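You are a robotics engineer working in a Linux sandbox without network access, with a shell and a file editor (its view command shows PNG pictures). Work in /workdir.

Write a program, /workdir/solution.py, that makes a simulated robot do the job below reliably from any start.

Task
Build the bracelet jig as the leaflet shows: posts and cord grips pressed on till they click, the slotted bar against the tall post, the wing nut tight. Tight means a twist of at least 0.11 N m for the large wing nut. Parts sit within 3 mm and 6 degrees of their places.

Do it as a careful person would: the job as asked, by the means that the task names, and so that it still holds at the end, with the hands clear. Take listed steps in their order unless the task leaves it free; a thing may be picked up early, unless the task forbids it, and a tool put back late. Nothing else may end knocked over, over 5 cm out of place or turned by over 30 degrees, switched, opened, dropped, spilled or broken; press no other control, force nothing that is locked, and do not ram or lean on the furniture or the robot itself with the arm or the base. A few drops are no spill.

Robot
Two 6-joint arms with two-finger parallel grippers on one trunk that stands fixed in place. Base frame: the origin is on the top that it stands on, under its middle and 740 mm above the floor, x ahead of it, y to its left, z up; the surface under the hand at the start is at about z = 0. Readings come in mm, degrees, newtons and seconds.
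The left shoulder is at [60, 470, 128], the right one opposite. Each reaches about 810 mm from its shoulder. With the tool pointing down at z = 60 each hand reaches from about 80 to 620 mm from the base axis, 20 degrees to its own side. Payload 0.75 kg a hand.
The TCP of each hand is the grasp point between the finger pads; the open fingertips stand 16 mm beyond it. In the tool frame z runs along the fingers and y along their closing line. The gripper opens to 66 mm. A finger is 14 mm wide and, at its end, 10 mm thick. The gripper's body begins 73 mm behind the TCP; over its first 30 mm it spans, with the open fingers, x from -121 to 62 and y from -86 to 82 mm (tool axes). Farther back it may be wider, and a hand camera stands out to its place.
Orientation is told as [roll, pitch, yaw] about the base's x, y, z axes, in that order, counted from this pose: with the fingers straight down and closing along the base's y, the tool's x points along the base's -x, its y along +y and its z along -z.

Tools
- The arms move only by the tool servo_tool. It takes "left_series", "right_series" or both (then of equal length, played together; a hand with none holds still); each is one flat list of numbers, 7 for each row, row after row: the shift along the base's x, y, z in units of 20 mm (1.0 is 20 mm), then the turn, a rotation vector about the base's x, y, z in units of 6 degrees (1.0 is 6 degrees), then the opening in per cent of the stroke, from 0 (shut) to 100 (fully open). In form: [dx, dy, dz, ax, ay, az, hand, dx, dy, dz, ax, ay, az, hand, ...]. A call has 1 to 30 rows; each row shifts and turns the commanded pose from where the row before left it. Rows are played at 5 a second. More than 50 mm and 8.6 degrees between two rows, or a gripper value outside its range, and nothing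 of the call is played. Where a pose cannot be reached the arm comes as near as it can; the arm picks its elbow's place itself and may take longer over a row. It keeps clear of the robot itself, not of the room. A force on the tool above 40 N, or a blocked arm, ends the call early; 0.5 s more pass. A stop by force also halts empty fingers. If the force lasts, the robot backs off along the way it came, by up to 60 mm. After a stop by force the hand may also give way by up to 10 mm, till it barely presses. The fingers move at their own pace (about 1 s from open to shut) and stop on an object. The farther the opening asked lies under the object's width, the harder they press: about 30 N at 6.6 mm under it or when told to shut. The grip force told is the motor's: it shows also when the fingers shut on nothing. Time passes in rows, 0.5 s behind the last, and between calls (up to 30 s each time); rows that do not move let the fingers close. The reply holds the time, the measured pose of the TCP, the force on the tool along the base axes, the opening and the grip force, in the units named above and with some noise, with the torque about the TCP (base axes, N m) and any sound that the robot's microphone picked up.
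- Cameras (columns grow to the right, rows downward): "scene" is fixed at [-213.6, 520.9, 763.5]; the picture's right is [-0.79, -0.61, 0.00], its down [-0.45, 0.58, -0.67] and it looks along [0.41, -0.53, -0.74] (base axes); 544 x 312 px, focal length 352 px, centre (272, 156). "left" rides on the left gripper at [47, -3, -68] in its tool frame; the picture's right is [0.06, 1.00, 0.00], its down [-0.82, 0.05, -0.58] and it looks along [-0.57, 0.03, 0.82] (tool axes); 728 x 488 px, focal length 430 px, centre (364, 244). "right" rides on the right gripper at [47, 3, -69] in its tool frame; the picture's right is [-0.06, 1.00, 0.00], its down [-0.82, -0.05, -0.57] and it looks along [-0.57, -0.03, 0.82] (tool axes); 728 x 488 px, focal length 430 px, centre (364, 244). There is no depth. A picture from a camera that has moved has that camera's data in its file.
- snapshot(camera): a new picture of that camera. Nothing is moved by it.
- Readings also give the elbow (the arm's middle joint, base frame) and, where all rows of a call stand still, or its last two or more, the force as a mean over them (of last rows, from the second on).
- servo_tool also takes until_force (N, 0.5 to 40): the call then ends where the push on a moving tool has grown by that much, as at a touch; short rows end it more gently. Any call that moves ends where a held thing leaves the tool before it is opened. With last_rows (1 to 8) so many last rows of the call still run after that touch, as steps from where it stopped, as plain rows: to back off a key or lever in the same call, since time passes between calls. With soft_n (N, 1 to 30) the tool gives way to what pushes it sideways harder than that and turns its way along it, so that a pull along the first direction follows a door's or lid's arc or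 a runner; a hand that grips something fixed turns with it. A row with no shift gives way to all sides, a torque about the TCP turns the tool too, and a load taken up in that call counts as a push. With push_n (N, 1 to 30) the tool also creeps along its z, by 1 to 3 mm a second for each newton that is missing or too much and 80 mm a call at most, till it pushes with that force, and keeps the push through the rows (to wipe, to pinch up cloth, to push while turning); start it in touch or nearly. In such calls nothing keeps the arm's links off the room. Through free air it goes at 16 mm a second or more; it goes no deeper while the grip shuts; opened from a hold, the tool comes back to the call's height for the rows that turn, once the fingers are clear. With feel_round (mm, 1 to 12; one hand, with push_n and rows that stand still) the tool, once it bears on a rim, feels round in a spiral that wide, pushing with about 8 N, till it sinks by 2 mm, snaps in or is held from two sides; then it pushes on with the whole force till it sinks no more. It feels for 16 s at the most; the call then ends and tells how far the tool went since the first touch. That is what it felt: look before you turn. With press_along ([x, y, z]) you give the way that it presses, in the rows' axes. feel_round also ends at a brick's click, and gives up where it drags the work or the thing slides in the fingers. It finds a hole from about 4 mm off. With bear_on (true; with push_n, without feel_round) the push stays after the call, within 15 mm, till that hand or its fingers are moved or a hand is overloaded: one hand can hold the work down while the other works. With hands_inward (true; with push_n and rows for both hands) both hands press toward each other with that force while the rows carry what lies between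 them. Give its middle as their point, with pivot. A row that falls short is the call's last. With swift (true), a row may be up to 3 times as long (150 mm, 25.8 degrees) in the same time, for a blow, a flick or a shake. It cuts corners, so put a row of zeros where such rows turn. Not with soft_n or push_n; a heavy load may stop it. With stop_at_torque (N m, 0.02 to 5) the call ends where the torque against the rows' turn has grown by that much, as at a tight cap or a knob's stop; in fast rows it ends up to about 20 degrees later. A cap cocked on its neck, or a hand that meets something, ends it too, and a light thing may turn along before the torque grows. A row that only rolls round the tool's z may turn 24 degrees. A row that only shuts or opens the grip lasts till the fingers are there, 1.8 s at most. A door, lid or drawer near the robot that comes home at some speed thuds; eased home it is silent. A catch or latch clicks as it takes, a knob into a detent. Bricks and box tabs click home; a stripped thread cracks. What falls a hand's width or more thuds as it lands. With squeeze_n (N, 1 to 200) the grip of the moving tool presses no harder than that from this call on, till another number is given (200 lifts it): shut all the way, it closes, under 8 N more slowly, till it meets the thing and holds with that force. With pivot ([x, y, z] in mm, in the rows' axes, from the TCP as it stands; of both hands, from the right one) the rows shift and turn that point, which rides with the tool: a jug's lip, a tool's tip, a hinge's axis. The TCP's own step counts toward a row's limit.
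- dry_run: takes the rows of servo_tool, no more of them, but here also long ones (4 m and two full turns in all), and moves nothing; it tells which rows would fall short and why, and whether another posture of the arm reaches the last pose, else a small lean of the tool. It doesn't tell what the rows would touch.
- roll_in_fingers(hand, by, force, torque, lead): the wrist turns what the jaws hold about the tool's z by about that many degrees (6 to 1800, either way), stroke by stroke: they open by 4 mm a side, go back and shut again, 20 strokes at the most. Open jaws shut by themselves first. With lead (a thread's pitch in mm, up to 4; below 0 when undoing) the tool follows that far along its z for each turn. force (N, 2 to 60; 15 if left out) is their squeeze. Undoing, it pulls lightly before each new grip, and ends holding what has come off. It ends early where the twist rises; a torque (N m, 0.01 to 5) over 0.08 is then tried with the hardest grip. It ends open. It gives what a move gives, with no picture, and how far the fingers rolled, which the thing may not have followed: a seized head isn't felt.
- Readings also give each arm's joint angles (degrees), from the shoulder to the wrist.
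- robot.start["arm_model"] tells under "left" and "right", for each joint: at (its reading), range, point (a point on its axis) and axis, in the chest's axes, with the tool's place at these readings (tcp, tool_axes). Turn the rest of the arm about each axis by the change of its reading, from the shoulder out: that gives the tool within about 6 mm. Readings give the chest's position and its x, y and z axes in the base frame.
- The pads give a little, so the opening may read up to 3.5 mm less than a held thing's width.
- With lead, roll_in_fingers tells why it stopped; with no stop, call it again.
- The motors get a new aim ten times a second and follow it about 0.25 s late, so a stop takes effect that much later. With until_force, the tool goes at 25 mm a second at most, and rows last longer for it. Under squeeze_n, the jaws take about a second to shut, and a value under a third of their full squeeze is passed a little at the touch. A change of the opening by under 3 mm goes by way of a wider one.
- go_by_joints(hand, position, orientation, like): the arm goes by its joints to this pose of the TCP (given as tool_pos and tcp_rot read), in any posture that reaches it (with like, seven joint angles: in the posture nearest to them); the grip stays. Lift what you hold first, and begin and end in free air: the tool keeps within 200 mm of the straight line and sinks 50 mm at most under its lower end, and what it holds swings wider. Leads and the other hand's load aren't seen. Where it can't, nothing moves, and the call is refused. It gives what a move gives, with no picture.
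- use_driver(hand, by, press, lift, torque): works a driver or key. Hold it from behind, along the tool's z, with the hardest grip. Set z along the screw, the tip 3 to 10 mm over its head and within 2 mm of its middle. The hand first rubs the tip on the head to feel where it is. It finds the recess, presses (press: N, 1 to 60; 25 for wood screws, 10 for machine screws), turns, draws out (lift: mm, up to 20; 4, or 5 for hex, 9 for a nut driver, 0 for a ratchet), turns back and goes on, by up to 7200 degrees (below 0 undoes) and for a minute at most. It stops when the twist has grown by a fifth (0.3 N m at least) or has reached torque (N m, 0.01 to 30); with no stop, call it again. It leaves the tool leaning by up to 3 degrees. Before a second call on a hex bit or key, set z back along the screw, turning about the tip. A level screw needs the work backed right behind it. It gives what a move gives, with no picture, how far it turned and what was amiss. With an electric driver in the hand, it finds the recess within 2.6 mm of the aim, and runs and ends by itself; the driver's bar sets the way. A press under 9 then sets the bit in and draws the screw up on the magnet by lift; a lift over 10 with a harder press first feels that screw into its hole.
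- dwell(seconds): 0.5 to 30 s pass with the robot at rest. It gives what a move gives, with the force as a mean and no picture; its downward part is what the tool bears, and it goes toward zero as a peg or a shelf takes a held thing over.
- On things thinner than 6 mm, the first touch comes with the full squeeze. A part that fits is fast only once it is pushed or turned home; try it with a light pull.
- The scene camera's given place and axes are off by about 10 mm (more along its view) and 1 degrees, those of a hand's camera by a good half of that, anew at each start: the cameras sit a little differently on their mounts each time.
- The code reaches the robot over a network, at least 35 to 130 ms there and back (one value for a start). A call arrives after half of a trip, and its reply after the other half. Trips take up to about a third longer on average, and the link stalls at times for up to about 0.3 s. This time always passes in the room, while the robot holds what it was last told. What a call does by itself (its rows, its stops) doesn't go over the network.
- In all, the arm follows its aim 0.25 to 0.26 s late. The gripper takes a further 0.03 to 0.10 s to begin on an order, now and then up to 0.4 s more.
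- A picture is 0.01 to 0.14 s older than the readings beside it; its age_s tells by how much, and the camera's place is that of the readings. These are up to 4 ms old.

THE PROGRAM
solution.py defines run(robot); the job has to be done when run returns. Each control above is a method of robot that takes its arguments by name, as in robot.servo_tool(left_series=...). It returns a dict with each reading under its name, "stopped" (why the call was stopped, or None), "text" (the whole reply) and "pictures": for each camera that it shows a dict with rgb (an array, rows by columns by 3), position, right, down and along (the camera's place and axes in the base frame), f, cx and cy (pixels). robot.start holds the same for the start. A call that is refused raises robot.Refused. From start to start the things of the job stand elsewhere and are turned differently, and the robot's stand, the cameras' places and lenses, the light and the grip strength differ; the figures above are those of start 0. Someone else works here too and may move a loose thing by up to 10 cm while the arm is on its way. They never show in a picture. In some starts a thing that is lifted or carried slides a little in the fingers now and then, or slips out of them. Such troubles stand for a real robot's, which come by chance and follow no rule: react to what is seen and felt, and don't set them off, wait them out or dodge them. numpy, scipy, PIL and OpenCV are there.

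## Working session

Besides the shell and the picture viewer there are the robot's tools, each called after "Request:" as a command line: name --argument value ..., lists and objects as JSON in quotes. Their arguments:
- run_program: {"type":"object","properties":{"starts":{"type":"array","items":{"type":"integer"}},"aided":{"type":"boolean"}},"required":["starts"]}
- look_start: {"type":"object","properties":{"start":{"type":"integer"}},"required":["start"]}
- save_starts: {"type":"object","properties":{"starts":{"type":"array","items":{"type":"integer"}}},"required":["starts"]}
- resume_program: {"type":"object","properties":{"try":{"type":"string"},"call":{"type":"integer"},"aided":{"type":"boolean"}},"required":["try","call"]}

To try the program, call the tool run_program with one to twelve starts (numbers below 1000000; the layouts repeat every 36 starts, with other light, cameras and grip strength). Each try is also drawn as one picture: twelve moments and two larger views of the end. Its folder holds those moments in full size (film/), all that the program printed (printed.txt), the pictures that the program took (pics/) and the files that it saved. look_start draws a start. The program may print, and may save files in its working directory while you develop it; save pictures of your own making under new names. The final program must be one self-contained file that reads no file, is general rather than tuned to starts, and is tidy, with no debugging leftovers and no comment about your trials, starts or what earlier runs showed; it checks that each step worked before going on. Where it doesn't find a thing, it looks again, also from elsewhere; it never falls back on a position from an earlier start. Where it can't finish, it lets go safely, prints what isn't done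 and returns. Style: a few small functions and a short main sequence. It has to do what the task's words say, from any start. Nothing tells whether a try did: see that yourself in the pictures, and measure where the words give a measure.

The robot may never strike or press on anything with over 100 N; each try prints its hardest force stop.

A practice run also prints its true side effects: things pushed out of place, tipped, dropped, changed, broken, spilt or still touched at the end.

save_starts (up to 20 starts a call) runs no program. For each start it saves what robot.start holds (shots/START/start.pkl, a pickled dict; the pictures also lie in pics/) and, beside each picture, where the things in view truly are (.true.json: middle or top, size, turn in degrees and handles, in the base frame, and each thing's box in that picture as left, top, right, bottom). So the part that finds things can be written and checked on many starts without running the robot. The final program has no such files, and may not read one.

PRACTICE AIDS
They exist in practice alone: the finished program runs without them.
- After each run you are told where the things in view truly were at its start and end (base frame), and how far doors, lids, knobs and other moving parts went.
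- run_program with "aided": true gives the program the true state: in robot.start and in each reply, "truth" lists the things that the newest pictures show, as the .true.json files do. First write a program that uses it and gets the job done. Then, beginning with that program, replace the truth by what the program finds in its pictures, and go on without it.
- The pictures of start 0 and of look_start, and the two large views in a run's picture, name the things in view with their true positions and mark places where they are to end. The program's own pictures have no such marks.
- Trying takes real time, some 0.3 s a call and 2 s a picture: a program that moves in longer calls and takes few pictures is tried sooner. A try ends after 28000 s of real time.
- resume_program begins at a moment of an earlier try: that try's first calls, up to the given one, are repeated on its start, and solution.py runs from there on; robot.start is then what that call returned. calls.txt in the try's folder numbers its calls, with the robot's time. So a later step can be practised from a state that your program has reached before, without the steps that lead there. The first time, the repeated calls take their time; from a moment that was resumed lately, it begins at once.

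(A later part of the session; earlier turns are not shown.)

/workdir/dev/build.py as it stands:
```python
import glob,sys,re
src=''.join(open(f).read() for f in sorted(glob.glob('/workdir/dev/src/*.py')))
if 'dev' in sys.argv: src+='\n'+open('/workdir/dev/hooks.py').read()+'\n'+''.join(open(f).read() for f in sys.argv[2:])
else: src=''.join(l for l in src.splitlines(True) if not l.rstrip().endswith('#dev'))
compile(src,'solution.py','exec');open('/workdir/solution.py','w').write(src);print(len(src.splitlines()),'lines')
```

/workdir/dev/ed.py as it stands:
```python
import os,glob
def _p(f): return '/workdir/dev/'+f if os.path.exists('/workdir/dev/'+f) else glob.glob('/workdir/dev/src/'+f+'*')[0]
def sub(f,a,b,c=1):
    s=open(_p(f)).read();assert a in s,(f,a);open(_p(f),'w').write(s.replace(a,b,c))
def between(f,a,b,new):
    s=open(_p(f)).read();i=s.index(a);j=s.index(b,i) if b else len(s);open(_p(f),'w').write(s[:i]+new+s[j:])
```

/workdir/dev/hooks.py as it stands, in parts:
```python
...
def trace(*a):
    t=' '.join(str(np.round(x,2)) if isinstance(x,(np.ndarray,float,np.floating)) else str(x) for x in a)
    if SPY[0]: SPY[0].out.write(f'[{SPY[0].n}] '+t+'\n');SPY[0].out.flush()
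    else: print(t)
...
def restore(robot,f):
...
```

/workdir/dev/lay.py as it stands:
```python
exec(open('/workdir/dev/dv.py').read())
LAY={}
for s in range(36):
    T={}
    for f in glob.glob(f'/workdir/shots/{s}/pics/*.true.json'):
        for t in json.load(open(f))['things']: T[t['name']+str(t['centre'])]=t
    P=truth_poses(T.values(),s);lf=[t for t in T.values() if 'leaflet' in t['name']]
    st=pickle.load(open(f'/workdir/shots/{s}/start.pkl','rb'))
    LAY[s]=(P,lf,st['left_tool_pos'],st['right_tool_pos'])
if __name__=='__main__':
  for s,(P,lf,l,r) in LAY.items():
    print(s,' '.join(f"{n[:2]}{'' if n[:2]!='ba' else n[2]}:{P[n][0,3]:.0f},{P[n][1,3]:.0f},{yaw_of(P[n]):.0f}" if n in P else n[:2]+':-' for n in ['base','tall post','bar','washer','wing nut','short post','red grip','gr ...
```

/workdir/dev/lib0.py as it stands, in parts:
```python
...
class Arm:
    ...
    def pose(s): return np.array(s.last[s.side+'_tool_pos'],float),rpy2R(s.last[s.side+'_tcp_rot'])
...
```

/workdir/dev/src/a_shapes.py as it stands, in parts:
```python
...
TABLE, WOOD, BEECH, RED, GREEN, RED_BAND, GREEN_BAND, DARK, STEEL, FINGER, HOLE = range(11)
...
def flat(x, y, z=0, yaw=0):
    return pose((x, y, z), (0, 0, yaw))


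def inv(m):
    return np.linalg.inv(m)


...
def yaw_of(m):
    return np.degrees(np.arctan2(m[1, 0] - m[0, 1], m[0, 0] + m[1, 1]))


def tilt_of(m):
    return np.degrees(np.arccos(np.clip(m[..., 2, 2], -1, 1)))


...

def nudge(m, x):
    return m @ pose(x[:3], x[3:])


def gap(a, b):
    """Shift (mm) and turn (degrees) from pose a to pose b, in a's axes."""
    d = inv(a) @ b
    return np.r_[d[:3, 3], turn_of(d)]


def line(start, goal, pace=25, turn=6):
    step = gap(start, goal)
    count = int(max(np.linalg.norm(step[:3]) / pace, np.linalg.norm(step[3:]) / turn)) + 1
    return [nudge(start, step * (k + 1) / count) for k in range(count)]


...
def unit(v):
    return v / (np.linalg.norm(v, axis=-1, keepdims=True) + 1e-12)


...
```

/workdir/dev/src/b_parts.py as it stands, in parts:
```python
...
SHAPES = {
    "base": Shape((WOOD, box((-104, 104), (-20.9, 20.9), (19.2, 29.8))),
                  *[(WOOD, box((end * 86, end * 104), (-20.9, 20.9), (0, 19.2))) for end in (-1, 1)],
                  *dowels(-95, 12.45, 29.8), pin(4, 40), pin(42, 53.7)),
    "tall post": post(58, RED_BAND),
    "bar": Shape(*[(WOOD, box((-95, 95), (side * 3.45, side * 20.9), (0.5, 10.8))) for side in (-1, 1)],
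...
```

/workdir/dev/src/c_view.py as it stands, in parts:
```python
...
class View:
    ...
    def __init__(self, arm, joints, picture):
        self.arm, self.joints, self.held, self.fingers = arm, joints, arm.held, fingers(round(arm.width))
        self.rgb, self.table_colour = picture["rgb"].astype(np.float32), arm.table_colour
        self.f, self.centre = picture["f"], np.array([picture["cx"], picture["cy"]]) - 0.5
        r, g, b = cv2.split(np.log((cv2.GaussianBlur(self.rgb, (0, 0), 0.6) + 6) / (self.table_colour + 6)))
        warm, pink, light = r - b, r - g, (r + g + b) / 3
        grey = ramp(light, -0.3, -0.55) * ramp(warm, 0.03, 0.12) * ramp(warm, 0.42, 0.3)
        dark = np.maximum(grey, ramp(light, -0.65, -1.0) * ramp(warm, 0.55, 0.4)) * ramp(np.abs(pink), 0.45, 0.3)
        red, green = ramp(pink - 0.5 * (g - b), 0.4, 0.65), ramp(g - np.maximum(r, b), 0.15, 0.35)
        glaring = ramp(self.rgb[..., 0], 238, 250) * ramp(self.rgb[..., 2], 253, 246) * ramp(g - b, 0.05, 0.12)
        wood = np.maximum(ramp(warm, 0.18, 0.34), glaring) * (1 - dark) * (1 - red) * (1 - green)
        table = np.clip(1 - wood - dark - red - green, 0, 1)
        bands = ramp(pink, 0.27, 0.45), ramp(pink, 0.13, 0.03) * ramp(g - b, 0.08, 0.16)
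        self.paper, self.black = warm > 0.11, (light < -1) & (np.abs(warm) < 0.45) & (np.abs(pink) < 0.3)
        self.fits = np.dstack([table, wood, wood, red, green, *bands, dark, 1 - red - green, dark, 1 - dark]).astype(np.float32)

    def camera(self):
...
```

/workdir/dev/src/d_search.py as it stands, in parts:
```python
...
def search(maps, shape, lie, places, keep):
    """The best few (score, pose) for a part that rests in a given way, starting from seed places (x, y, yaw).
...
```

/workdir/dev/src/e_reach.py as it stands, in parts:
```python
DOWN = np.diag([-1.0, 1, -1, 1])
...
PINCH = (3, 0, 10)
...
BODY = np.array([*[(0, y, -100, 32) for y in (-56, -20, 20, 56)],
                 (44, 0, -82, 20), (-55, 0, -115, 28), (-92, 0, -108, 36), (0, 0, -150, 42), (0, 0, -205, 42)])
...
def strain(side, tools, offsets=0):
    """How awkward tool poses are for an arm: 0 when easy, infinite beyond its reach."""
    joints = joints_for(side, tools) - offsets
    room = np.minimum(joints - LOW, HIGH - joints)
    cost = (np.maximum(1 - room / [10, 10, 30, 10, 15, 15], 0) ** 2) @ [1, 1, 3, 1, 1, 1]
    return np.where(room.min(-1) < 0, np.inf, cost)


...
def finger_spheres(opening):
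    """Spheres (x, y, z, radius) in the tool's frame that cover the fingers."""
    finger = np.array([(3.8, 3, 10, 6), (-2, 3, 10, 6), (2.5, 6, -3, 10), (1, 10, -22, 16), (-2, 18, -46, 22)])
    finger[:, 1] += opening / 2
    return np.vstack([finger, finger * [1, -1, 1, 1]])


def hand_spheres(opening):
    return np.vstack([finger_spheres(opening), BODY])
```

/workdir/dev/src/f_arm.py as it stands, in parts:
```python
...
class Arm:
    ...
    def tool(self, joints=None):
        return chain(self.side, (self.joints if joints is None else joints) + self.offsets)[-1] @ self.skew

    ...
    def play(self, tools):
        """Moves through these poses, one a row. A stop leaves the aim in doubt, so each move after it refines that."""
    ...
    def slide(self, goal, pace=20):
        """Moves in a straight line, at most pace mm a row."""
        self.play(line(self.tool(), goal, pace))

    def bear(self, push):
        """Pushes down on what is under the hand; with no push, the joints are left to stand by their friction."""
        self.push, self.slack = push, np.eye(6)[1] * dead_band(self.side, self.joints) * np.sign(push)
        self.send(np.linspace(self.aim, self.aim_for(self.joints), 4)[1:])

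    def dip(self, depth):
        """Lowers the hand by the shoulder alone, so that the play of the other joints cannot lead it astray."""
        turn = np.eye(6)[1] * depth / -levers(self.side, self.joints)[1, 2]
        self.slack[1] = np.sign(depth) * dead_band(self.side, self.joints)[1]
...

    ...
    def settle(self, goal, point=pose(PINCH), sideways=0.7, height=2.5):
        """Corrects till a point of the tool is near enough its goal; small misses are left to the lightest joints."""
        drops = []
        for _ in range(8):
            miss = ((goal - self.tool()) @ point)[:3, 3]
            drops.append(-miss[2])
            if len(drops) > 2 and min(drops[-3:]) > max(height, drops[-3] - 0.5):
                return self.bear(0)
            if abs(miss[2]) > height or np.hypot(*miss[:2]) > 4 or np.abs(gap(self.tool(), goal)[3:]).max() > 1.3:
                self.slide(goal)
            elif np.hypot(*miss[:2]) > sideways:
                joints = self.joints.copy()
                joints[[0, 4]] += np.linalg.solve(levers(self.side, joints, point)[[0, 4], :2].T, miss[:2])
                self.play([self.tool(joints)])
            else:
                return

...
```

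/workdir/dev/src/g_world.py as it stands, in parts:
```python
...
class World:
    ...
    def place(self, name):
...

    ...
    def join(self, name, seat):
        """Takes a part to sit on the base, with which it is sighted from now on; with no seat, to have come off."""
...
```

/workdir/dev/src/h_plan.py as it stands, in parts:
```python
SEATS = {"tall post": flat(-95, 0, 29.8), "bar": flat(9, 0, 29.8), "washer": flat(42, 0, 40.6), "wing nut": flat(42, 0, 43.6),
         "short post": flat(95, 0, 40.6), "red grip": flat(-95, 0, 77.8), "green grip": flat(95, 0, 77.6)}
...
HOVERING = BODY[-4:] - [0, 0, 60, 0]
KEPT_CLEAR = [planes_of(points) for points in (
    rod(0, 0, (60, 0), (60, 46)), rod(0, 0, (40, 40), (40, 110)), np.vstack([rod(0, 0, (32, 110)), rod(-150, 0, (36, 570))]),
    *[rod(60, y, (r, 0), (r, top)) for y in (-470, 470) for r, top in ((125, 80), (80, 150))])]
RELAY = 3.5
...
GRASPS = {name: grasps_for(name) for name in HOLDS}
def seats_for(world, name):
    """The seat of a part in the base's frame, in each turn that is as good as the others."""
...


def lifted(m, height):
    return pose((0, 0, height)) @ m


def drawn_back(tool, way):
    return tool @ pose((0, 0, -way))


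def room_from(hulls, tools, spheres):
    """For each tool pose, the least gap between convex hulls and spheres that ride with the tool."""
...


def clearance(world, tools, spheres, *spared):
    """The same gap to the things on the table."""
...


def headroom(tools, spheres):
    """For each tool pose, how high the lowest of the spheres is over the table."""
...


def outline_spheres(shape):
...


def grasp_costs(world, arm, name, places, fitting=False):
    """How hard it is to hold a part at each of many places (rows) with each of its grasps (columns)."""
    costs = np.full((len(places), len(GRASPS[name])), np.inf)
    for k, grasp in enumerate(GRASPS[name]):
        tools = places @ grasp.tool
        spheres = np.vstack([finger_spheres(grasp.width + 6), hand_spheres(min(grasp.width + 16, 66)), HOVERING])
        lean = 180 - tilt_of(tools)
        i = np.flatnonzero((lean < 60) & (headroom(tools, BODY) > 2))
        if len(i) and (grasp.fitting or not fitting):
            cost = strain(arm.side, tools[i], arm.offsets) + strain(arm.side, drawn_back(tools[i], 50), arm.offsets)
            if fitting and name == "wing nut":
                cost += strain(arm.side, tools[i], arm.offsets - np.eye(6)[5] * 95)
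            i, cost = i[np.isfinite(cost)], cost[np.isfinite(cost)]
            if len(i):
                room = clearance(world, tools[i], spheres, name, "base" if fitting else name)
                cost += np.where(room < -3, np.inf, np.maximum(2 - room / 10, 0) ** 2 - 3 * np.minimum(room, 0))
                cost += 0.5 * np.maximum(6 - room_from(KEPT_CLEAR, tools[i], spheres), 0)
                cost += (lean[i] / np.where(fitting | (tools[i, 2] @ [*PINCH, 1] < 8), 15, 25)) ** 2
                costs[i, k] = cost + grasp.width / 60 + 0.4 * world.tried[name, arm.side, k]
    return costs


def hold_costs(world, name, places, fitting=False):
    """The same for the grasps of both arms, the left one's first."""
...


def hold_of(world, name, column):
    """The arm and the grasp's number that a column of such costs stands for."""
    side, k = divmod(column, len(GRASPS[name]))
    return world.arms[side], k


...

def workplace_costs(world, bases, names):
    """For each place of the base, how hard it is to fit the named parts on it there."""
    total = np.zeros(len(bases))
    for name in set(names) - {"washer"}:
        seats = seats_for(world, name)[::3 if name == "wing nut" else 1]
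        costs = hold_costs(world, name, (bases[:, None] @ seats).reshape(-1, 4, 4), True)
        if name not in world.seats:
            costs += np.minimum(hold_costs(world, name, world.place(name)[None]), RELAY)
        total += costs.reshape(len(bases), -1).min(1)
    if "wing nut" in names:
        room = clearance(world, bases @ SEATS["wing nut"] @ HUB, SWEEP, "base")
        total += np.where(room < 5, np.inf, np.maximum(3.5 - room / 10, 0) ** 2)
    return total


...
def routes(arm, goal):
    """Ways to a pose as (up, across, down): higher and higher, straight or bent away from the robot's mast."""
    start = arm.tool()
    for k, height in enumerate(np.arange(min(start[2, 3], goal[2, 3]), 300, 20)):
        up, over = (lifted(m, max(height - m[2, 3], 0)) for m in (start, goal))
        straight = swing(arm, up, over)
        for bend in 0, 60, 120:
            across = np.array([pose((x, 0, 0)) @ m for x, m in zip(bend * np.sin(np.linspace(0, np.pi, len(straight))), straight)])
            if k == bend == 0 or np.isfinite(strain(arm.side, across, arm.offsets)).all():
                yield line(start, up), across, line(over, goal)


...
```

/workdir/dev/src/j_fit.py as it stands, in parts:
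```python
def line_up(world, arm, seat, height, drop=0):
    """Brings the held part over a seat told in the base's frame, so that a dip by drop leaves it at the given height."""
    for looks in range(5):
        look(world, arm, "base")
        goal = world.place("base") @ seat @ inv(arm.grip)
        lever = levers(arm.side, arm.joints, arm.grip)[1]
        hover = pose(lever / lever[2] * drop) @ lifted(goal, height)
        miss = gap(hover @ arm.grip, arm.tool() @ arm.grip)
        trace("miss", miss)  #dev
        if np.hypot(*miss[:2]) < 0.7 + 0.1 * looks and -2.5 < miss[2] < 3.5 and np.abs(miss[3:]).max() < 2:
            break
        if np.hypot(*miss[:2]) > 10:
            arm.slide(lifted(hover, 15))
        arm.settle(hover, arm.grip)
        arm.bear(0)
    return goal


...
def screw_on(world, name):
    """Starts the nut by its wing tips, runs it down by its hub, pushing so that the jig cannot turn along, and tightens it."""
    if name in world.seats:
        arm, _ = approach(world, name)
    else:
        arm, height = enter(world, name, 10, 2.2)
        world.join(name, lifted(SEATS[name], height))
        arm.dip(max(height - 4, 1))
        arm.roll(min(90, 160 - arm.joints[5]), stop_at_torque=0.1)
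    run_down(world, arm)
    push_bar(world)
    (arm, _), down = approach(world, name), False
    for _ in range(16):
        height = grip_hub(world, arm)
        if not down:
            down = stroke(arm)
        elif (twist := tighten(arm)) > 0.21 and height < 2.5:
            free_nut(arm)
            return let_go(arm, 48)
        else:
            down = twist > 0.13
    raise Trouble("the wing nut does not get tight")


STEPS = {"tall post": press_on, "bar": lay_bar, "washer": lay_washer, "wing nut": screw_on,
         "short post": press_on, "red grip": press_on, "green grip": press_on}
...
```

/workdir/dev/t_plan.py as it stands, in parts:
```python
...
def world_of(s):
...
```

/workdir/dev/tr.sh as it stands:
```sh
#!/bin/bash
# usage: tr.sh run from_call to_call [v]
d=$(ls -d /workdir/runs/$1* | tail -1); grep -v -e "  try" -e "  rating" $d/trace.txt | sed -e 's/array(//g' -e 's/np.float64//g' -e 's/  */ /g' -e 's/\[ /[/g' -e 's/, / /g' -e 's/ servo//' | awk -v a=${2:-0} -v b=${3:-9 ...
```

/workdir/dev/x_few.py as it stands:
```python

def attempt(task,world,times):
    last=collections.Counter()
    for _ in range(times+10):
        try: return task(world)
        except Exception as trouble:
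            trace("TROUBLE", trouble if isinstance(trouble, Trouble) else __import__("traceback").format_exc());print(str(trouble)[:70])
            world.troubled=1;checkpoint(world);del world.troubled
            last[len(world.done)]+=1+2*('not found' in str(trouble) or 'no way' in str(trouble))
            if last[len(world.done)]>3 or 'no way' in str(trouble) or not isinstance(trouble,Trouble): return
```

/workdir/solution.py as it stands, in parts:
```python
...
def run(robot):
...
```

```bash
cd /workdir/runs; for s in 93 96 97 101; do echo == $s; cat 061_start$s/printed.txt | tail -3; tail -2 061_start$s/trace.txt | cut -c1-160; ls -la --time-style=full-iso 061_start$s | awk '{print $7,$9}' | cut -c1-40| tr '\n' ' '; echo; done; for s in 72 73 74 76 86 83 94 95; do stat -c '%y %n' 061_start$s/solution.py 061_start$s/trace.txt | cut -c12-20,36-; done | paste - -; dmesg 2>/dev/null | tail -5; cd ../dev; python3 - <<'E'
import resource,subprocess
subprocess.run('python3 t_plan.py 25',shell=True);print(resource.getrusage(resource.RUSAGE_CHILDREN).ru_maxrss/1024,'MB')
E
```

```text
== 93
[29]   rating red grip [ 42.36 285.76   0.  ] 0.0 [0.92 0.93]
[29]   rating red grip [ 42.77 285.     0.  ] 0.0 [0.92 0.93 0.93]
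  20:18:03.589829718 . 20:18:21.798028285 .. 20:20:14.478515810 .link 20:20:14.458515809 pics 20:18:01.488566162 printed.txt 20:18:00.687972763 solution.py 20:30:24.220785102 trace.txt 
== 96
[28]   try wing nut 7 0.5 [ 256.6  -231.07] [0.93 1.  ]
[28]   try wing nut 9 0.45 [ 257.08 -230.37] [0.88 0.93]
  20:18:11.153830168 . 20:18:21.798028285 .. 20:20:13.806091888 .link 20:20:13.792613517 pics 20:18:09.823510334 printed.txt 20:18:09.013370856 solution.py 20:31:26.488788803 trace.txt 
== 97
[28] fingers right 0.98 [-7.55  2.48 16.31 -0.52 -0.47  0.21]
[28]   try bar 0 0.92 [280.53  20.48] [0.97 1.  ]
  20:27:41.960775456 . 20:18:21.798028285 .. 00:00:00.000000000 calls.txt 20:27:41.548775432 film 00:00:00.000000000 film.png 20:27:35.076775047 pics 20:18:11.981830217 printed.txt 20:18:10.842810417 solution.py 20:20:19.800704092 trace.txt 
== 101
[28]   rating bar [230.33  22.12   0.  ] 0.0 [0.97 0.94 0.96 0.97]
[28]   rating bar [232.86  -1.1    0.  ] 0.0 [0.95 0.97 0.94 0.98]
  20:29:21.100781350 . 20:18:21.798028285 .. 00:00:00.000000000 calls.txt 20:29:20.668781324 film 00:00:00.000000000 film.png 20:20:11.730943729 pics 20:18:00.890512612 printed.txt 20:18:00.093319631 solution.py 20:27:47.680775796 trace.txt 
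20:18:10. 061_start72/solution.py	20:50:20. 061_start72/trace.txt
20:18:21. 061_start73/solution.py	20:42:44. 061_start73/trace.txt
20:18:21. 061_start74/solution.py	20:49:56. 061_start74/trace.txt
20:17:59. 061_start76/solution.py	21:00:06. 061_start76/trace.txt
20:18:00. 061_start86/solution.py	20:49:48. 061_start86/trace.txt
20:18:19. 061_start83/solution.py	20:49:46. 061_start83/trace.txt
20:18:20. 061_start94/solution.py	20:50:34. 061_start94/trace.txt
20:18:09. 061_start95/solution.py	20:48:56. 061_start95/trace.txt
25 wp inf>18.2; MV bas r42/0(135,-120,-75) ta:1 r18/0 ba:1 r42/0 wa:3 r22/0 wi:3 r33/0 sh:6 MV sho l18/0(210,0,90) sh:1 r18/0 re:1 l24/0 gr:1 r24/0 11s
196.984375 MB
```

```bash
cd /workdir/dev; W=190 ./tr.sh 061_start73 26 60 v | cut -c1-190 | grep -v "travel\|#[0-9]* [lr] n[0-9]* d.*w6[56]" | head -40;  grep "travel" ../runs/061_start73/trace.txt | sed -n 12,40p | cut -c1-100 | tr '\n' ';'
```

```text
[28] fingers right 0.99 [2.37 -6.84 0.01 0.15 -0.45 -0.33]
[28] found bar [194.57 114.41 -0. -167.1 0.02] 0.96
[28] found base [190.44 -48.43 0. -173.84 0.01] 0.94
[28] found rest [161. -187.72 -0.01 82.15 0.01] 0.97
[28] found red grip [28. 196.62 -0. 158.53 0. ] 0.97
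[28] found green grip [53.72 -327.58 -0.01 82.31 0. ] 0.85
[28] found tall post False 0.73
[28] found short post [122.61 16.63 -0. 61.75 0.03] 0.85
[28] found washer [165.13 -162. 15.7 89.7 0. ] 0.95
[28] leaflet 476.12 90.01 -93.59
[28] found wing nut [295.57 -169.85 -0. 52.91 0. ] 0.84
[55] found tall post [-45.55 -91.6 -0. 120.1 0.02] 0.81
[55] CHECKPOINT [-0.7 0.1 -0.7 1.1 -0.1 0.5 -0.1 -0.1 -0.1 0.1 -0.5 0. ] [0.4 0.5 -0.6 -2.7 1.3 -0.2 -0.1 0.1 -0.1 -0.2 -0.5 -0. ]
[55] workplace 10.4 14.18 161
[55] fetch tall post 0.66
[55] option tall post right 18 18 180.0 179.98
[55] TROUBLE the right arm has no free way
[55] CHECKPOINT [-0.7 0.1 -0.7 1.1 -0.1 0.5 -0.1 -0.1 -0.1 0.1 -0.5 0. ] [0.4 0.5 -0.6 -2.7 1.3 -0.2 -0.1 0.1 -0.1 -0.2 -0.5 -0. ]
[26] travel right [145. -35. 240.] 18;[28] travel right [ 260. -470.  240.] 18;[31] travel left [245.  35. 240.] 18;[33] travel left [245. 310. 240.] 18;[35] travel left [160. 270. 240.] 18;[37] travel left [190. 175. 240.] 18;[40] travel left [190.   5. 240.] 18;[42] travel left [260. 470. 240.] 18;[44] travel right [245. -35. 240.] 18;[46] travel right [ 245. -310.  240.] 18;[48] travel right [ 160. -270.  240.] 18;[50] travel right [ 190. -175.  240.] 18;[53] travel right [190.  -5. 240.] 18;[55] travel right [-48.11 -93.14 112.  ] -13.67;[57] travel right [ 260. -470.  240.] 18;[59] travel left [200.  65. 240.] 18;[61] travel left [200. 340. 240.] 18;[63] travel left [115. 300. 240.] 18;[65] travel left [145. 205. 240.] 18;[68] travel left [145.  35. 240.] 18;[70] travel left [260. 470. 240.] 18;[73] travel right [200. -65. 240.] 18;[75] travel right [ 200. -340.  240.] 18;[77] travel right [ 115. -300.  240.] 18;[79] travel right [ 145. -205.  240.] 18;[82] travel right [145. -35. 240.] 18;[84] travel right [ 260. -470.  240.]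 18;[87] travel left [245.  35. 240.] 18;[89] travel left [245. 310. 240.] 18;
```

```bash
cd /workdir/dev; python3 - <<'E'
from ed import *
between('h_','        for bend in 0, 60, 120:','            if k == bend','''        for bend in 0, 60, 120:
            bulge = bend * np.sin(np.linspace(0, np.pi, len(straight)))
            across = np.array([pose(way * unit(m[:3, 3] * [1, 1, 0])) @ m for way, m in zip(bulge, straight)])
''')
sub('c_','''        self.fits = np.dstack([table, wood, wood, red, green, *bands, dark, 1 - red - green, dark, 1 - dark]).astype(np.float32)
''','''        self.fits = np.float16(np.dstack([table, wood, wood, red, green, *bands, dark, 1 - red - green, dark, 1 - dark]))
''')
E
grep -n "fits" src/*.py | cut -c1-200
cat > t_tmp.py <<'E'
exec(open('/workdir/dev/dv.py').read())
w=restore(None,'/workdir/runs/061_start73/ck055.pkl');arm=w.arms[1]
costs=hold_costs(w,'tall post',w.place('tall post')[None])[0]
for c in np.argsort(costs)[:8]:
    a,k=hold_of(w,'tall post',c);G=GRASPS['tall post'][k];goal=drawn_back(w.place('tall post')@G.tool,65);a.opening=G.width+16
    sp=hand_spheres(66)
    print(a.side,k,costs[c].round(1),round(yaw_of(goal@DOWN)),[round(clearance(w,lifted(goal,h)[None],sp)[0]) for h in(-65,0,40,80,120)],[round(clearance(w,ac,sp).min()) for u,ac,d in routes(a,goal)][:16])
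E
python3 t_tmp.py
```

```text
src/c_view.py:22:    """One picture of a hand's camera, with how well each pixel's colour fits each material."""
src/c_view.py:38:        self.fits = np.float16(np.dstack([table, wood, wood, red, green, *bands, dark, 1 - red - green, dark, 1 - dark]))
src/c_view.py:70:        return cv2.distanceTransform((self.fits[..., TABLE] < 0.5).astype(np.uint8), cv2.DIST_L2, 3)
src/c_view.py:76:            return np.minimum(self.fits[..., list(materials - {STEEL, BEECH, HOLE} or materials)].sum(2), 1)
src/c_view.py:79:        return speckle.astype(np.float32) * self.fits[..., STEEL] * (self.inland() < 12)
src/c_view.py:111:    near, far = (view.fits[v, u, sides[:, k, None]] for k in (0, 1))
src/d_search.py:58:    own, clutter = own * (1 - hidden), np.maximum(own, 1 - view.fits[..., TABLE]) * (1 - hidden)
src/d_search.py:77:    match = view.fits[v, u, material[shown]]
right 19 0.5 -150 [18, 32, 22, 14, 7] [-54, -6, 32, -45, -16, 19, -40, -1, 22, -41, -9, 9, -38, 0, 14, -34]
right 18 0.8 -150 [18, 2, -6, -12, -15] [-49, -12, 2, -44, -11, -2, -40, -12, -6, -36, -12, -9, -33, -12, -12, -30]
right 20 0.9 -150 [18, 32, 52, 43, 33] [-51, -12, 32, -48, -4, 52, -47, -13, 22, -47, -10, 27, -43, -1, 30, -40]
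right 344 1.4 -60 [8, 43, 51, 59, 61] [-4, 31, 43, 2, 38, 51, 7, 44, 51, 12, 49, 53, 17, 52, 59, 22]
right 128 1.5 -60 [8, 32, 51, 59, 61] [-8, 28, 32, -2, 33, 50, 4, 41, 51, 10, 46, 51, 15, 50, 59, 19]
right 272 1.5 -60 [8, 19, 51, 52, 60] [-12, 19, 19, -5, 30, 39, 1, 36, 51, 6, 43, 51, 11, 48, 52, 16]
right 200 1.7 -60 [8, 9, 45, 51, 60] [-16, 9, 9, -10, 25, 25, -4, 32, 45, 2, 38, 51, 8, 45, 51, 13]
right 21 1.7 -150 [18, 27, 67, 69, 60] [-42, -14, 26, -46, -12, 32, -52, -12, 33, -50, -15, 30, -46, -11, 32, -42]
```

```bash
cd /workdir/dev; W=230 ./tr.sh 061_start76 136 150 v | grep -v "travel" | cut -c1-230; echo; W=260 ./tr.sh 061_start76 545 557 v | cut -c1-260 | tail -14
```

```text
[136] held wing nut [0.88 0.88 0.86] [0.02 0.03 -0.11 -0.3 0. 0.13]
[136] look base ([0.86 0.73]) [0.03 -0.07 0.17 0.34 -0.04 0.07]))
[136] truth ruledjigba:[169,-148,27]y90t0z[0,54] largewingn:[170,-106,68]y90t1z[60,76]
[136] miss [0.12 0.01 -0.05 -0.35 -0.05 0.31]
 #137 r n9 d[-0.5 -1.7 -14.2] -> [166.9 -100.7 70.8] [0.2 1.5 -178.0] F[-1.4 -3.5 0.1] Tz0.01 w32.1 
[137] enter wing nut [-0.31 0.27 5.56]
 #138 r n9 d[-0. -0.2 -1.2] -> [166.9 -100.9 70.1] [0.3 1.5 -178.0] F[-1.4 -4.8 0.2] Tz0.01 w32.1 
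 #139 r n16 d[0. -0. -0.] {'stop_at_torque': 0.1} -> [167.2 -101.6 70.0] [-1.6 0.9 92.0] F[-1.1 -6.1 1.3] Tz0.05 w32.1 
 #140 r n7 d[0.5 0.5 5. ] -> [167.3 -102.6 70.0] [-1.7 1.2 91.8] F[-0.5 -2.0 -2.9] Tz-0.05 w32.1 
 #141 r n5 d[0. 0. 0.] -> [166.8 -102.6 71.1] [-1.8 1.4 91.8] F[-1.8 -6.4 -2.6] Tz0.01 w38.2 
 #142 r n9 d[0.2 0.9 7.1] -> [167.2 -102.0 73.4] [-1.9 1.0 91.7] F[1.3 3.1 -3.6] Tz0.0 w38.2 
 #143 r n5 d[0. 0. -0.] -> [166.7 -101.6 73.8] [-1.8 0.9 92.2] F[0.9 5.2 -3.6] Tz-0.02 w48.4 
 #144 r n9 d[0. -0. 0.] -> [166.8 -100.9 74.5] [-1.2 1.6 125.6] F[0.3 3.6 -3.4] Tz-0.04 w48.4 
[145] look base ([0.28 0.62]) [-3.11 7.84 0.33 0.11 0.65 -9.32]))
[145] truth ruledjigba:[147,-146,27]y59t0z[0,54]
[145] TROUBLE the base is not where it was
[145] CHECKPOINT [0.3 -0.1 0. -1.3 0.4 -0.5 -0.1 -0.1 -0.1 0.2 -0.5 -0. ] [-1.1 -0.1 0.2 2.3 1.1 0.2 -0.1 -0. 0. -0.3 -0.6 0. ]
 #146 l n5 d[-0. -0. -0.] -> [256.3 469.2 240.5] [-0.4 -0.6 0.5] F[-0.6 -0.4 0.2] Tz0.04 w65.9 
 #147 r n7 d[-0.6 -0.2 -2.5] -> [167.3 -101.1 75.5] [-1.3 1.7 125.6] F[1.1 1.3 -1.8] Tz-0.02 w48.4 
 #148 r n5 d[-0. 0. 0.] -> [167.7 -101.3 75.8] [-1.3 1.9 125.5] F[-1.6 -4.1 -1.7] Tz0.01 w63.3 
 #149 r n7 d[0.3 0.3 50.5] -> [167.2 -101.5 119.7] [-1.2 2.1 125.3] F[0.8 0.3 -5.6] Tz0.05 w63.3 
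 #150 r n5 d[-0. 0. 0.] -> [166.6 -100.6 120.7] [-1.2 2.0 125.2] F[0.7 1.7 -3.9] Tz0.02 w65.8 

[552] CHECKPOINT [0.4 -0.3 0.4 -1.5 0.1 -0.4 -0.1 -0.2 -0.2 0.2 -0.5 -0. ] [-1.1 -0.1 0.2 2.4 1.1 0.2 -0.2 -0.1 -0. -0.2 -0.5 0. ]
[552] fetch green grip 12.57
[552] via 16.6
[552] option green grip right 89 49 170.0 170.0
[552] travel right [89.27 -318.34 84.38] 18
 #553 r n24 d[11.5 -84.4 -63.4] -> [94.7 -311.6 89.0] [-1.8 -12.4 64.4] F[-1.4 0.7 4.5] Tz-0.04 w65.1 
[554] look green grip ([0.89 1. ]) [1.43 0.65 -2.14 0.2  -0.16 0.18]))
[554] truth cordgrip:[86,-238,90]y56t0z[78,102] cordgrip:[97,-310,12]y62t0z[0,24]
 #555 r n7 d[0.6 4.6 -43.7] -> [95.1 -305.9 45.0] [-1.5 -11.2 64.9] F[-1.2 0.5 5.1] Tz-0.07 w65.1 
[556] look green grip ([0.84 1. ]) [0.48 0.51 -0.81 0.25 -0.39 -0.03]))
[556] truth cordgrip:[86,-238,90]y56t0z[78,102] cordgrip:[97,-310,12]y62t0z[0,24]
 #557 r n6 d[1. 3.8 -24.3] -> [96.1 -303.4 29.1] [-1.5 -11.2 64.8] F[-0.1 0.6 4.9] Tz-0.07 w65.1 right hand out of reach approached as far as the arm can: row 2 (row 2: the arm would meet the robot's body; short by 8.0 mm and 0.0 degrees)
[557] TROUBLE the right arm was stopped: out of reach
[557] CHECKPOINT [0.4 -0.4 0.6 -1.5 0.1 -0.4 -0.2 -0.2 -0.2 0.2 -0.6 -0. ] [-1.1 0.1 -0.1 2.4 1.2 0.2 -0.2 -0.1 -0.4 -0.2 -0.4 0. ]
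```

```bash
cd /workdir/dev; W=220 ./tr.sh 061_start83 396 404 v | cut -c1-220; grep -h "found green\|found red" ../runs/061_start83/trace.txt; ls ../runs/061_start83/o40[0-9].jpg
```

```text
 #396 l n7 d[-0.1 0.7 52.4] -> [133.3 -0.3 141.7] [2.8 0.9 -1.2] F[0.1 -2.3 -4.6] Tz-0.01 w39.1 
[397] look base ([0.95 0.79]) [0.33 -0.06 -0.63 -0.17 -0.36 -0.09]))
[397] truth ruledjigba:[123,-99,27]y-93t0z[0,54]
[397] SEATED red grip 0.98 [-0.07 0.12 -0.42 0.1 0.16 -0.03]
[397] CHECKPOINT [-0.6 0.6 -0.8 0.5 -1. 1.9 0. -0.1 -0.1 0.2 -0.3 0.1] [1. 0. 0.4 -5.4 0.8 -0.6 -0.3 0.1 -0.2 -0.1 -0.5 -0. ]
[397] fetch green grip 2.39
[397] option green grip right 91 49 170.0 170.01
[397] travel left [260. 470. 240.] 18
 #398 l n30 d[120.5 473.4 84.5] -> [254.4 470.0 242.4] [-0.4 0.7 2.4] F[4.9 0.2 3.7] Tz-0.02 w39.1 
 #399 l n5 d[-0. -0. -0.] -> [253.1 470.1 241.8] [-0.4 0.8 2.3] F[5.4 -0.3 3.4] Tz-0.01 w39.1 
[399] travel right [232.03 -425.23 83.33] 18
 #400 r n16 d[-33.1 46.3 -165.7] -> [231.6 -410.2 84.8] [4.0 8.5 24.7] F[0.2 -0.4 4.3] Tz-0.09 w65.3 
[401] look green grip ([0.94 1. ]) [1.37 -0.18 -2.32 0.14 -0.54 -0.1 ]))
[401] truth cordgrip:[127,-4,90]y87t0z[78,102] cordgrip:[223,-427,12]y-151t0z[0,24]
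 #402 r n7 d[-4.2 -5. -41.1] -> [227.3 -413.9 45.0] [3.7 8.6 24.8] F[-0.1 0.3 4.3] Tz-0.02 w65.3 
[403] look green grip ([0.93 0.96]) [-7.05 -55.75 -2.19 -0.03 -0.48 0.67]))
[403] truth cordgrip:[127,-4,90]y87t0z[78,102] cordgrip:[244,-479,12]y-150t0z[0,24]
 #404 r n8 d[23.6 -57.2 -25.1] -> [236.5 -425.8 39.5] [4.1 7.2 24.6] F[-1.9 2.2 5.4] Tz0.05 w64.8 stopped in row 4 (right hand): the force on the tool passed its limit at 46 N (the readings are from after the stop); the 
[404] TROUBLE the right arm was stopped: stopped in row 4 (right hand): the force on the tool passed its limit at 46 N (the readings are from after the stop); the commanded pose is now the measured one
[404] CHECKPOINT [-0.5 0.6 -0.7 0.4 -1. 1.9 0. -0.2 -0.1 0.2 -0.2 0.1] [1. 0.4 -0.1 -5.5 1. -0.7 -0.2 0.2 -0.8 -0.1 -0.5 -0. ]
[29] found red grip [225.91 252.35  -0.    26.66   0.  ] 0.95
[29] found green grip [ 217.   -431.46   -0.     28.85    0.  ] 0.87
../runs/061_start83/o401.jpg
../runs/061_start83/o403.jpg
```

```bash
cd /workdir/runs; python3 - <<'E'
import glob,re
out=[]
for f in sorted(glob.glob('0[456]*/trace.txt')):
    L=open(f).read().split('\n')
    for i,l in enumerate(L):
        if "'stop_at_torque': 0.1}" in l and re.search(r'w3[0-4]',l):
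            n=next((x for x in L[i:] if 'look base' in x),'')
            m=re.findall(r'-?\d+\.?\d*',n.split('array')[-1]) if 'array' in n else []
            out.append(f[:3]+'/'+f.split('start')[1].split('/')[0]+':'+(m[-1] if m else '?')+('S' if 'stopped' in l else '')+' Fz'+re.search(r'F\[.*, (.*)\]',l)[1]+' T'+re.search(r'Tz(\S+)',l)[1])
print(len(out));print(' | '.join(out[-60:]))
E
```

```text
45
041/10:-0.2 Fz9.8 T0.0 | 041/2:0.15 Fz2.8 T0.06 | 043/3:? Fz6.7 T0.05 | 044/10:0.06 Fz5.3 T0.01 | 044/3:-0.19 Fz7.3 T0.06 | 044/6:-0.23 Fz10.6 T0.01 | 045/11:-1. Fz4.8 T0.1 | 045/29:3.98 Fz7.9 T0.01 | 045/7:-0.13 Fz5.8 T-0.01 | 050/5:-0.05 Fz4.6 T0.03 | 051/12:-0.13 Fz2.9 T0.1 | 051/13:-0.54 Fz2.6 T0.07 | 051/8:-0.12 Fz3.8 T0.06 | 051/9:-2.3 Fz1.3 T0.01 | 052/15:-0.1 Fz5.0 T0.02 | 052/16:-0.12 Fz5.4 T0.07 | 052/17:0.34 Fz4.1 T0.04 | 052/18:0.19 Fz3.8 T0.04 | 052/19:0.23 Fz5.7 T0.01 | 052/20:0.13 Fz6.9 T0.03 | 053/129:-0.22 Fz5.6 T-0.01 | 053/130:-0.2 Fz6.9 T0.08 | 053/131:-0.21 Fz8.8 T0.05 | 053/132:-0.12 Fz3.0 T-0.02 | 053/133:0.33 Fz6.0 T-0.04 | 054/132:-0.88 Fz4.7 T0.04 | 055/26:-0.09 Fz0.6 T0.03 | 055/27:-0.74 Fz1.4 T0.03 | 055/28:-0.39 Fz2.7 T-0.04 | 055/30:0.41 Fz0.7 T-0.05 | 055/31:-1.38 Fz1.7 T-0.02 | 058/32:-0.07 Fz3.1 T-0.02 | 058/34:-0.53 Fz3.2 T0.07 | 058/35:0.46 Fz5.9 T0.03 | 059/33:0. Fz3.5 T-0.03 | 059/34:-0.08 Fz2.2 T0.03 | 059/35:0.54 Fz2.4 T0.03 | 059/36:0.1 Fz7.9 T0.06 | 061/72:0.6 Fz4.2 T0.04 | 061/74:-0.37 Fz4.0 T0.08 | 061/76:-9.32 Fz1.3 T0.05 | 061/83:0.19 Fz3.6 T0.08 | 061/86:0.19 Fz5.9 T-0.03 | 061/94:-0.17 Fz5.1 T0.02 | 061/95:0.21 Fz5.3 T0.01
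```

```bash
cd /workdir/dev; python3 - <<'E'
from ed import *
sub('j_','''        arm.dip(max(height - 4, 1))
''','''        arm.dip(max(height - 4, 1))
        arm.bear(8)
''')
sub('j_','''        if np.hypot(*miss[:2]) > 10:
            arm.slide(lifted(hover, 15))
''','')
sub('f_','''        drops = []
''','''        drops, step = [], gap(self.tool(), goal)
        if np.hypot(*step[:2]) > 12 or abs(step[5]) > 15:
            up, over = (lifted(m, max(goal[2, 3] + 45 - m[2, 3], 0)) for m in (self.tool(), goal))
            self.play(line(self.tool(), up) + line(up, over))
''')
sub('f_','''"""Corrects till a point of the tool is near enough its goal; small misses are left to the lightest joints."""''',
'''"""Corrects till a point of the tool is near its goal: wide misses from above, small ones by the light joints."""''')
sub('h_','''def lifted(m, height):
    return pose((0, 0, height)) @ m


def drawn_back(tool, way):
    return tool @ pose((0, 0, -way))


''','')
sub('a_','''def nudge(m, x):''','''def lifted(m, height):
    return pose((0, 0, height)) @ m


def drawn_back(tool, way):
    return tool @ pose((0, 0, -way))


def nudge(m, x):''')
between('h_','def grasp_costs(','def hold_of(','''def grasp_spheres(grasp):
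    return np.vstack([finger_spheres(grasp.width + 6), hand_spheres(min(grasp.width + 16, 66)), HOVERING])


def crowding(room):
    return np.where(room < -3, np.inf, np.maximum(2 - room / 10, 0) ** 2 - 3 * np.minimum(room, 0))


def grasp_costs(world, arm, name, places, fitting=False, spared=()):
    """How hard it is to hold a part at each of many places (rows) with each of its grasps (columns)."""
    costs = np.full((len(places), len(GRASPS[name])), np.inf)
    for k, grasp in enumerate(GRASPS[name]):
        tools, spheres = places @ grasp.tool, grasp_spheres(grasp)
        lean = 180 - tilt_of(tools)
        i = np.flatnonzero((lean < 60) & (headroom(tools, BODY) > 2))
        if len(i) and (grasp.fitting or not fitting):
            cost = strain(arm.side, tools[i], arm.offsets) + strain(arm.side, drawn_back(tools[i], 50), arm.offsets)
            if fitting and name == "wing nut":
                cost += strain(arm.side, tools[i], arm.offsets - np.eye(6)[5] * 95)
            i, cost = i[np.isfinite(cost)], cost[np.isfinite(cost)]
            if len(i):
                cost += crowding(clearance(world, tools[i], spheres, name, *spared, *["base"] * fitting))
                cost += 0.5 * np.maximum(6 - room_from(KEPT_CLEAR, tools[i], spheres), 0)
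                cost += (lean[i] / np.where(fitting | (tools[i, 2] @ [*PINCH, 1] < 8), 15, 25)) ** 2
                costs[i, k] = cost + grasp.width / 60 + 0.4 * world.tried[name, arm.side, k]
    return costs


def hold_costs(world, name, places, fitting=False, spared=()):
    """The same for the grasps of both arms, the left one's first."""
    return np.hstack([grasp_costs(world, arm, name, places, fitting, spared) for arm in world.arms])


''')
between('h_','def workplace_costs(','    if "wing nut" in names:','''def picking_costs(world, bases, name):
    """With the jig at each of many places (rows), how hard it is to get a part into each hold when its turn comes."""
    earlier = list(SEATS)[:list(SEATS).index(name)]
    jig = SHAPES["base"].hulls + [q @ inv(SEATS[each]) for each in earlier for q in SHAPES[each].hulls]
    alone = hold_costs(world, name, world.place(name)[None], spared=["base", *earlier])[0]
    costs = np.full((len(bases), len(alone)), 25.0)
    for hold in np.argsort(alone)[:24]:
        grasp = GRASPS[name][hold_of(world, name, hold)[1]]
        room = room_from(jig, inv(bases) @ world.place(name) @ grasp.tool, grasp_spheres(grasp))
        costs[:, hold] = np.minimum(alone[hold] + crowding(room), 25)
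    return np.minimum(costs, costs.min(1, keepdims=True) + RELAY)


def workplace_costs(world, bases, names):
    """For each place of the base, how hard it is to fetch the named parts and fit them on it there."""
    total = np.zeros(len(bases))
    for name in names:
        costs = 0 if name in world.seats else picking_costs(world, bases, name)[:, None]
        if name != "washer":
            seats = bases[:, None] @ seats_for(world, name)[::3 if name == "wing nut" else 1]
            costs = costs + hold_costs(world, name, seats.reshape(-1, 4, 4), True).reshape(*seats.shape[:2], -1)
        total += np.min(costs, (1, 2)) if np.ndim(costs) else 0
''')
sub('c_','''            return np.minimum(self.fits[..., list(materials - {STEEL, BEECH, HOLE} or materials)].sum(2), 1)''',
'''            telling = list(materials - {STEEL, BEECH, HOLE} or materials)
            return np.minimum(self.fits[..., telling].sum(2, np.float32), 1)''')
E
time (seq 0 35 | xargs -P 2 -n 18 python3 t_plan.py | sort -n | sed 's/ta:\|ba:\|wa:\|wi:\|sh:\|re:\|gr://g' | cut -c1-200)
```

```text
0 wp 26.4>21.5; MV bas l42/0(260,60,-120) 3 l18/20 4 l42/10!5 3 r22/0 1 r33/0 1 l18/0 2 l49/10 1 r24/0 11s
1 wp 13.2>17.1; 1 r18/0 2 l42/0 3 r22/0 1 r33/0 1 r18/0 2 l24/10 3 r49/10!6 8s
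2 wp inf>22.6; MV bas r42/0(135,-30,-75) 1 r18/10 1 l42/0 3 r22/0 1 r33/0 4 l42/20 2 l49/10 1 r24/0 9s
3 wp inf>20.2; MV bas r42/10(260,60,-105) inf MV tal r18/0(110,-120,0) 3 l18/10 2 l42/0 3 r22/0 2 r33/0 1 l18/0 1 l24/0 1 r24/0 9s
4 wp 26.1>19.8; MV bas r42/0(185,-90,-15) 1 r18/0 3 l42/10 3 r22/0 1 r33/0 2 r42/10 1 l24/10 2 r49/10 8s
5 wp 16.3>19.3; inf MV tal r18/0(285,0,120) 1 l18/0 2 r42/10 4 r22/0 3 r33/0 2 l18/10 1 l24/0 1 r24/0 19s
6 wp inf>39.5; MV bas r42/10(185,-30,15) 1 r18/0 1 l42/0 3 r22/0 inf FAIL 1 l18/0 1 l24/10 1 r24/0 12s
7 wp 12.7>18.2; 1 r18/0 3 l42/0!5 3 l22/0 1 l33/0 1 r18/10 2 r24/10 1 l24/0 7s
8 wp inf>25.5; MV bas l42/0(135,150,75) 1 r18/0 1 l42/0 20 MV was r22/0(135,-30,-150) 1 l22/0 inf MV win r33/20(160,-30,-120) 1 l33/0 1 l18/0 2 l49/10 inf MV gre r24/10(210,-30,90) 1 l24/0 13s
9 wp inf>17.1; MV bas l42/0(210,0,-30) 1 r18/10 1 l42/0 3 r22/0 1 r33/0 2 l42/10 1 l24/0 1 r24/0 8s
10 wp 9.7>14.1; 1 r18/0 1 l42/0 3 r22/0 1 r33/0 1 l18/10 1 l24/0 1 r24/10 7s
11 wp 31.4>34.1; 1 r18/0 7 r42/20 3 r22/0 14 r33/0 5 r18/20 2 l24/10 2 r49/10 12s
12 wp inf>33.7; MV bas l42/0(135,150,-105) 1 l18/10 2 l42/0 5 r22/10 inf MV win r33/30(235,30,120) 1 l33/0 1 l18/0 6 l24/0!2 2 r24/0 10s
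13 wp inf>20.5; MV bas r42/10(310,-120,-90) 1 r18/0 2 r42/0 3 r22/0 1 r33/0 4 r42/20 2 l49/10 1 r24/10 6s
14 wp 21.0>17.8; MV bas r42/10(110,-90,-90) 1 r18/0 2 l42/10 3 r22/0 1 r33/0 3 r18/10 1 l24/0 1 r24/0 8s
15 wp inf>27.9; MV bas l42/0(160,90,-90) 2 l18/10 2 l42/0 3 r22/0 2 r33/0 4 l42/10 4 l24/20!4 1 r24/0 7s
16 wp 28.6>15.8; MV bas r42/10(185,30,-30) 1 l18/10 1 l42/0 3 r22/0 1 r33/0 1 l18/0 1 l24/0 1 r24/0 8s
17 wp inf>16.3; MV bas r42/0(160,0,45) 1 r18/0 1 r42/0 3 r22/0 1 r33/0 1 l18/0 1 l24/10 3 r49/10 7s
18 wp inf>25.2; MV bas l42/0(110,150,-75) 4 l42/10!4 2 l42/0 3 l22/0 inf MV win r33/0(260,0,90) 1 l33/0 1 l18/0 2 l24/10 2 r24/10 10s
19 wp inf>19.9; MV bas r42/10(160,0,45) 1 r18/0 1 r42/0 3 r22/0 2 r33/0 1 l18/0 3 l49/10 3 r49/10 15s
20 wp inf>19.4; MV bas l42/0(235,-30,0) 1 r18/0 1 l42/0 3 r22/0 2 r33/0 3 l18/20!5 1 l24/0 1 r24/0 7s
21 wp inf>22.4; MV bas l42/0(110,120,75) 1 r18/0 2 l42/0 7 r22/20 2 l33/0 1 l18/10 2 l24/0 inf MV gre r24/0(185,-30,90) 1 l24/0 12s
22 wp 18.3>22.5; 1 r18/0 1 r42/0 3 r22/0 4 r33/0 inf MV sho l18/0(210,0,90) 1 r18/0 1 l24/0 4 r24/20!5 15s
23 wp 15.8>15.7; MV bas r42/0(160,-30,30) 1 l18/10 1 l42/0 3 l22/0 2 l33/0 1 r18/0 1 r24/0 1 l24/0 14s
24 wp 19.1>21.9; 1 r18/0 6 l42/10 3 r22/0 1 r33/0 5 l42/20 1 l24/0 1 r24/0 9s
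25 wp inf>21.4; MV bas r42/0(135,-120,-75) 1 r18/0 1 r42/0 3 r22/0 3 r33/0 6 MV sho l18/0(210,0,90) 1 r18/0 1 l24/0 1 r24/0 14s
26 wp inf>19.9; MV bas l42/10(135,-90,-90) 1 r18/0 2 l42/10 3 r22/0 2 r33/0 inf MV sho l18/0(235,60,150) 1 r18/10 1 l24/0 1 r24/0 11s
27 wp 14.9>17.8; 1 r18/0 3 l42/0 3 r22/0 1 r33/0 8 MV sho l18/0(210,30,90) 1 r18/0 1 l24/0 2 r24/10!6 15s
28 wp inf>31.2; MV bas r42/20!-11(110,-150,-75) 1 r18/0 2 r42/0 3 r22/0 2 r33/0 3 r18/20 2 l24/0 1 r24/0 9s
29 wp inf>20.2; MV bas r42/10(160,-90,-45) 1 r18/0 1 r42/0 3 r22/0 4 r33/0 2 r18/10 1 l24/0 2 r24/10 8s
30 wp inf>25.0; MV bas l42/0(260,210,-90) inf MV tal r18/0(135,-30,30) 1 l18/0 1 l42/0 inf MV was r22/0(110,-30,-150) 1 l22/0 inf MV win r33/0(110,0,60) 1 l33/0 1 l18/0 1 l24/0 32 MV gre r24/10(135,-3
31 wp 33.9>30.7; MV bas l42/0(160,60,75) 1 r18/0 1 l42/0 5 r22/10 inf MV win r33/20(235,0,-120) 1 l33/0 1 l18/0 1 l24/0 inf MV gre r24/20!-9(285,0,0) 1 l24/0 14s
32 wp inf>20.0; MV bas r42/0(185,-60,15) 1 r18/0 2 r42/0 3 r22/0 1 r33/0 1 l18/10 2 l24/10 2 r49/10 7s
33 wp inf>42.7; MV bas r42/0(135,-90,-75) 1 r18/0 2 l42/10 3 r22/0 inf FAIL inf MV sho l18/0(210,0,-120) 1 r18/0 1 l24/0 1 r24/0 10s
34 wp inf>22.5; MV bas l42/10(185,-60,-15) 1 r42/0 4 r42/0 3 r22/0 1 r33/0 3 l18/20 2 l49/0 1 r24/0 8s
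35 wp inf>15.3; MV bas l42/0(185,30,-15) 1 r18/10 1 l42/0 3 r22/0 1 r33/0 1 l18/0 1 l24/0 1 r24/10 7s
real	3m29.485s
user	5m32.957s
sys	0m22.460s
```

```bash
cd /workdir/dev; cat > t_tmp.py <<'E'
exec(open('/workdir/dev/t_plan.py').read().split("if __name__")[0])
w=world_of(30)
B=np.array([flat(260,210,0,-90),flat(110,-90,0,-120),flat(160,-60,0,-45)])
for n in STEPS: print(n,picking_costs(w,B,n).min(1),workplace_costs(w,B,[n]))
print(clearance(w,B,outline_spheres(SHAPES['base']),'base'),hold_costs(w,'base',B).min(1),hold_costs(w,'base',w.place('base')[None]).min())
E
python3 t_tmp.py
```

```text
Traceback (most recent call last):
  File "/workdir/dev/t_tmp.py", line 1, in <module>
    exec(open('/workdir/dev/t_plan.py').read().split("if __name__")[0])
    ~~~~^^^^^^^^^^^^^^^^^^^^^^^^^^^^^^^^^^^^^^^^^^^^^^^^^^^^^^^^^^^^^^^
  File "<string>", line 1
    exec(open('/workdir/dev/lay.py').read().split("
                                                  ^
SyntaxError: unterminated string literal (detected at line 1)
```

```bash
cd /workdir/dev; sed -i "1s/.*/exec(open('\/workdir\/dev\/t_plan.py').read().rsplit('if __name__',1)[0])/" t_tmp.py; python3 t_tmp.py
```

```text
tall post [0.3 0.7 0.3] [4.1 1.4 0.6]
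bar [0.7  1.19 0.71] [1.45 4.   2.82]
washer [2.94 2.94 2.94] [2.94 2.94 2.94]
wing nut [0.55 0.55 0.55] [4.6  5.27 1.1 ]
short post [0.3  0.44 0.7 ] [0.6  2.96 4.5 ]
red grip [0.46 0.46 0.46] [0.87 0.87 0.87]
green grip [0.88 0.88 0.88] [4.79 1.74 1.74]
[50.27 24.24 -1.5 ] [0.7 0.7 0.7] 0.8614961925918769
```

```bash
cd /workdir/dev; python3 - <<'E'
from ed import *
sub('h_','costs.min(1, keepdims=True) + RELAY)','costs.min(1, keepdims=True) + RELAY + 2)')
E
python3 t_plan.py 30 8 2 14 | sed 's/ta:\|ba:\|wa:\|wi:\|sh:\|re:\|gr://g' | cut -c1-200; python3 build.py dev x_few.py
```

```text
30 wp inf>25.5; MV bas r42/0(110,-90,-120) 1 r42/0 4 r42/10 3 r22/0 1 r33/0 2 r42/10 1 l24/0 2 r24/10 10s
8 wp inf>29.5; MV bas l42/0(135,150,75) 1 r18/0 1 l42/0 20 MV was r22/0(135,-30,-150) 1 l22/0 inf MV win r33/20(160,-30,-120) 1 l33/0 1 l18/0 2 l49/10 inf MV gre r24/10(210,-30,90) 1 l24/0 14s
2 wp inf>24.6; MV bas r42/0(135,-30,-75) 1 r18/10 1 l42/0 3 r22/0 1 r33/0 4 l42/20 2 l49/10 1 r24/0 10s
14 wp 23.0>17.8; MV bas r42/10(110,-90,-90) 1 r18/0 2 l42/10 3 r22/0 1 r33/0 3 r18/10 1 l24/0 1 r24/0 8s
1693 lines
```

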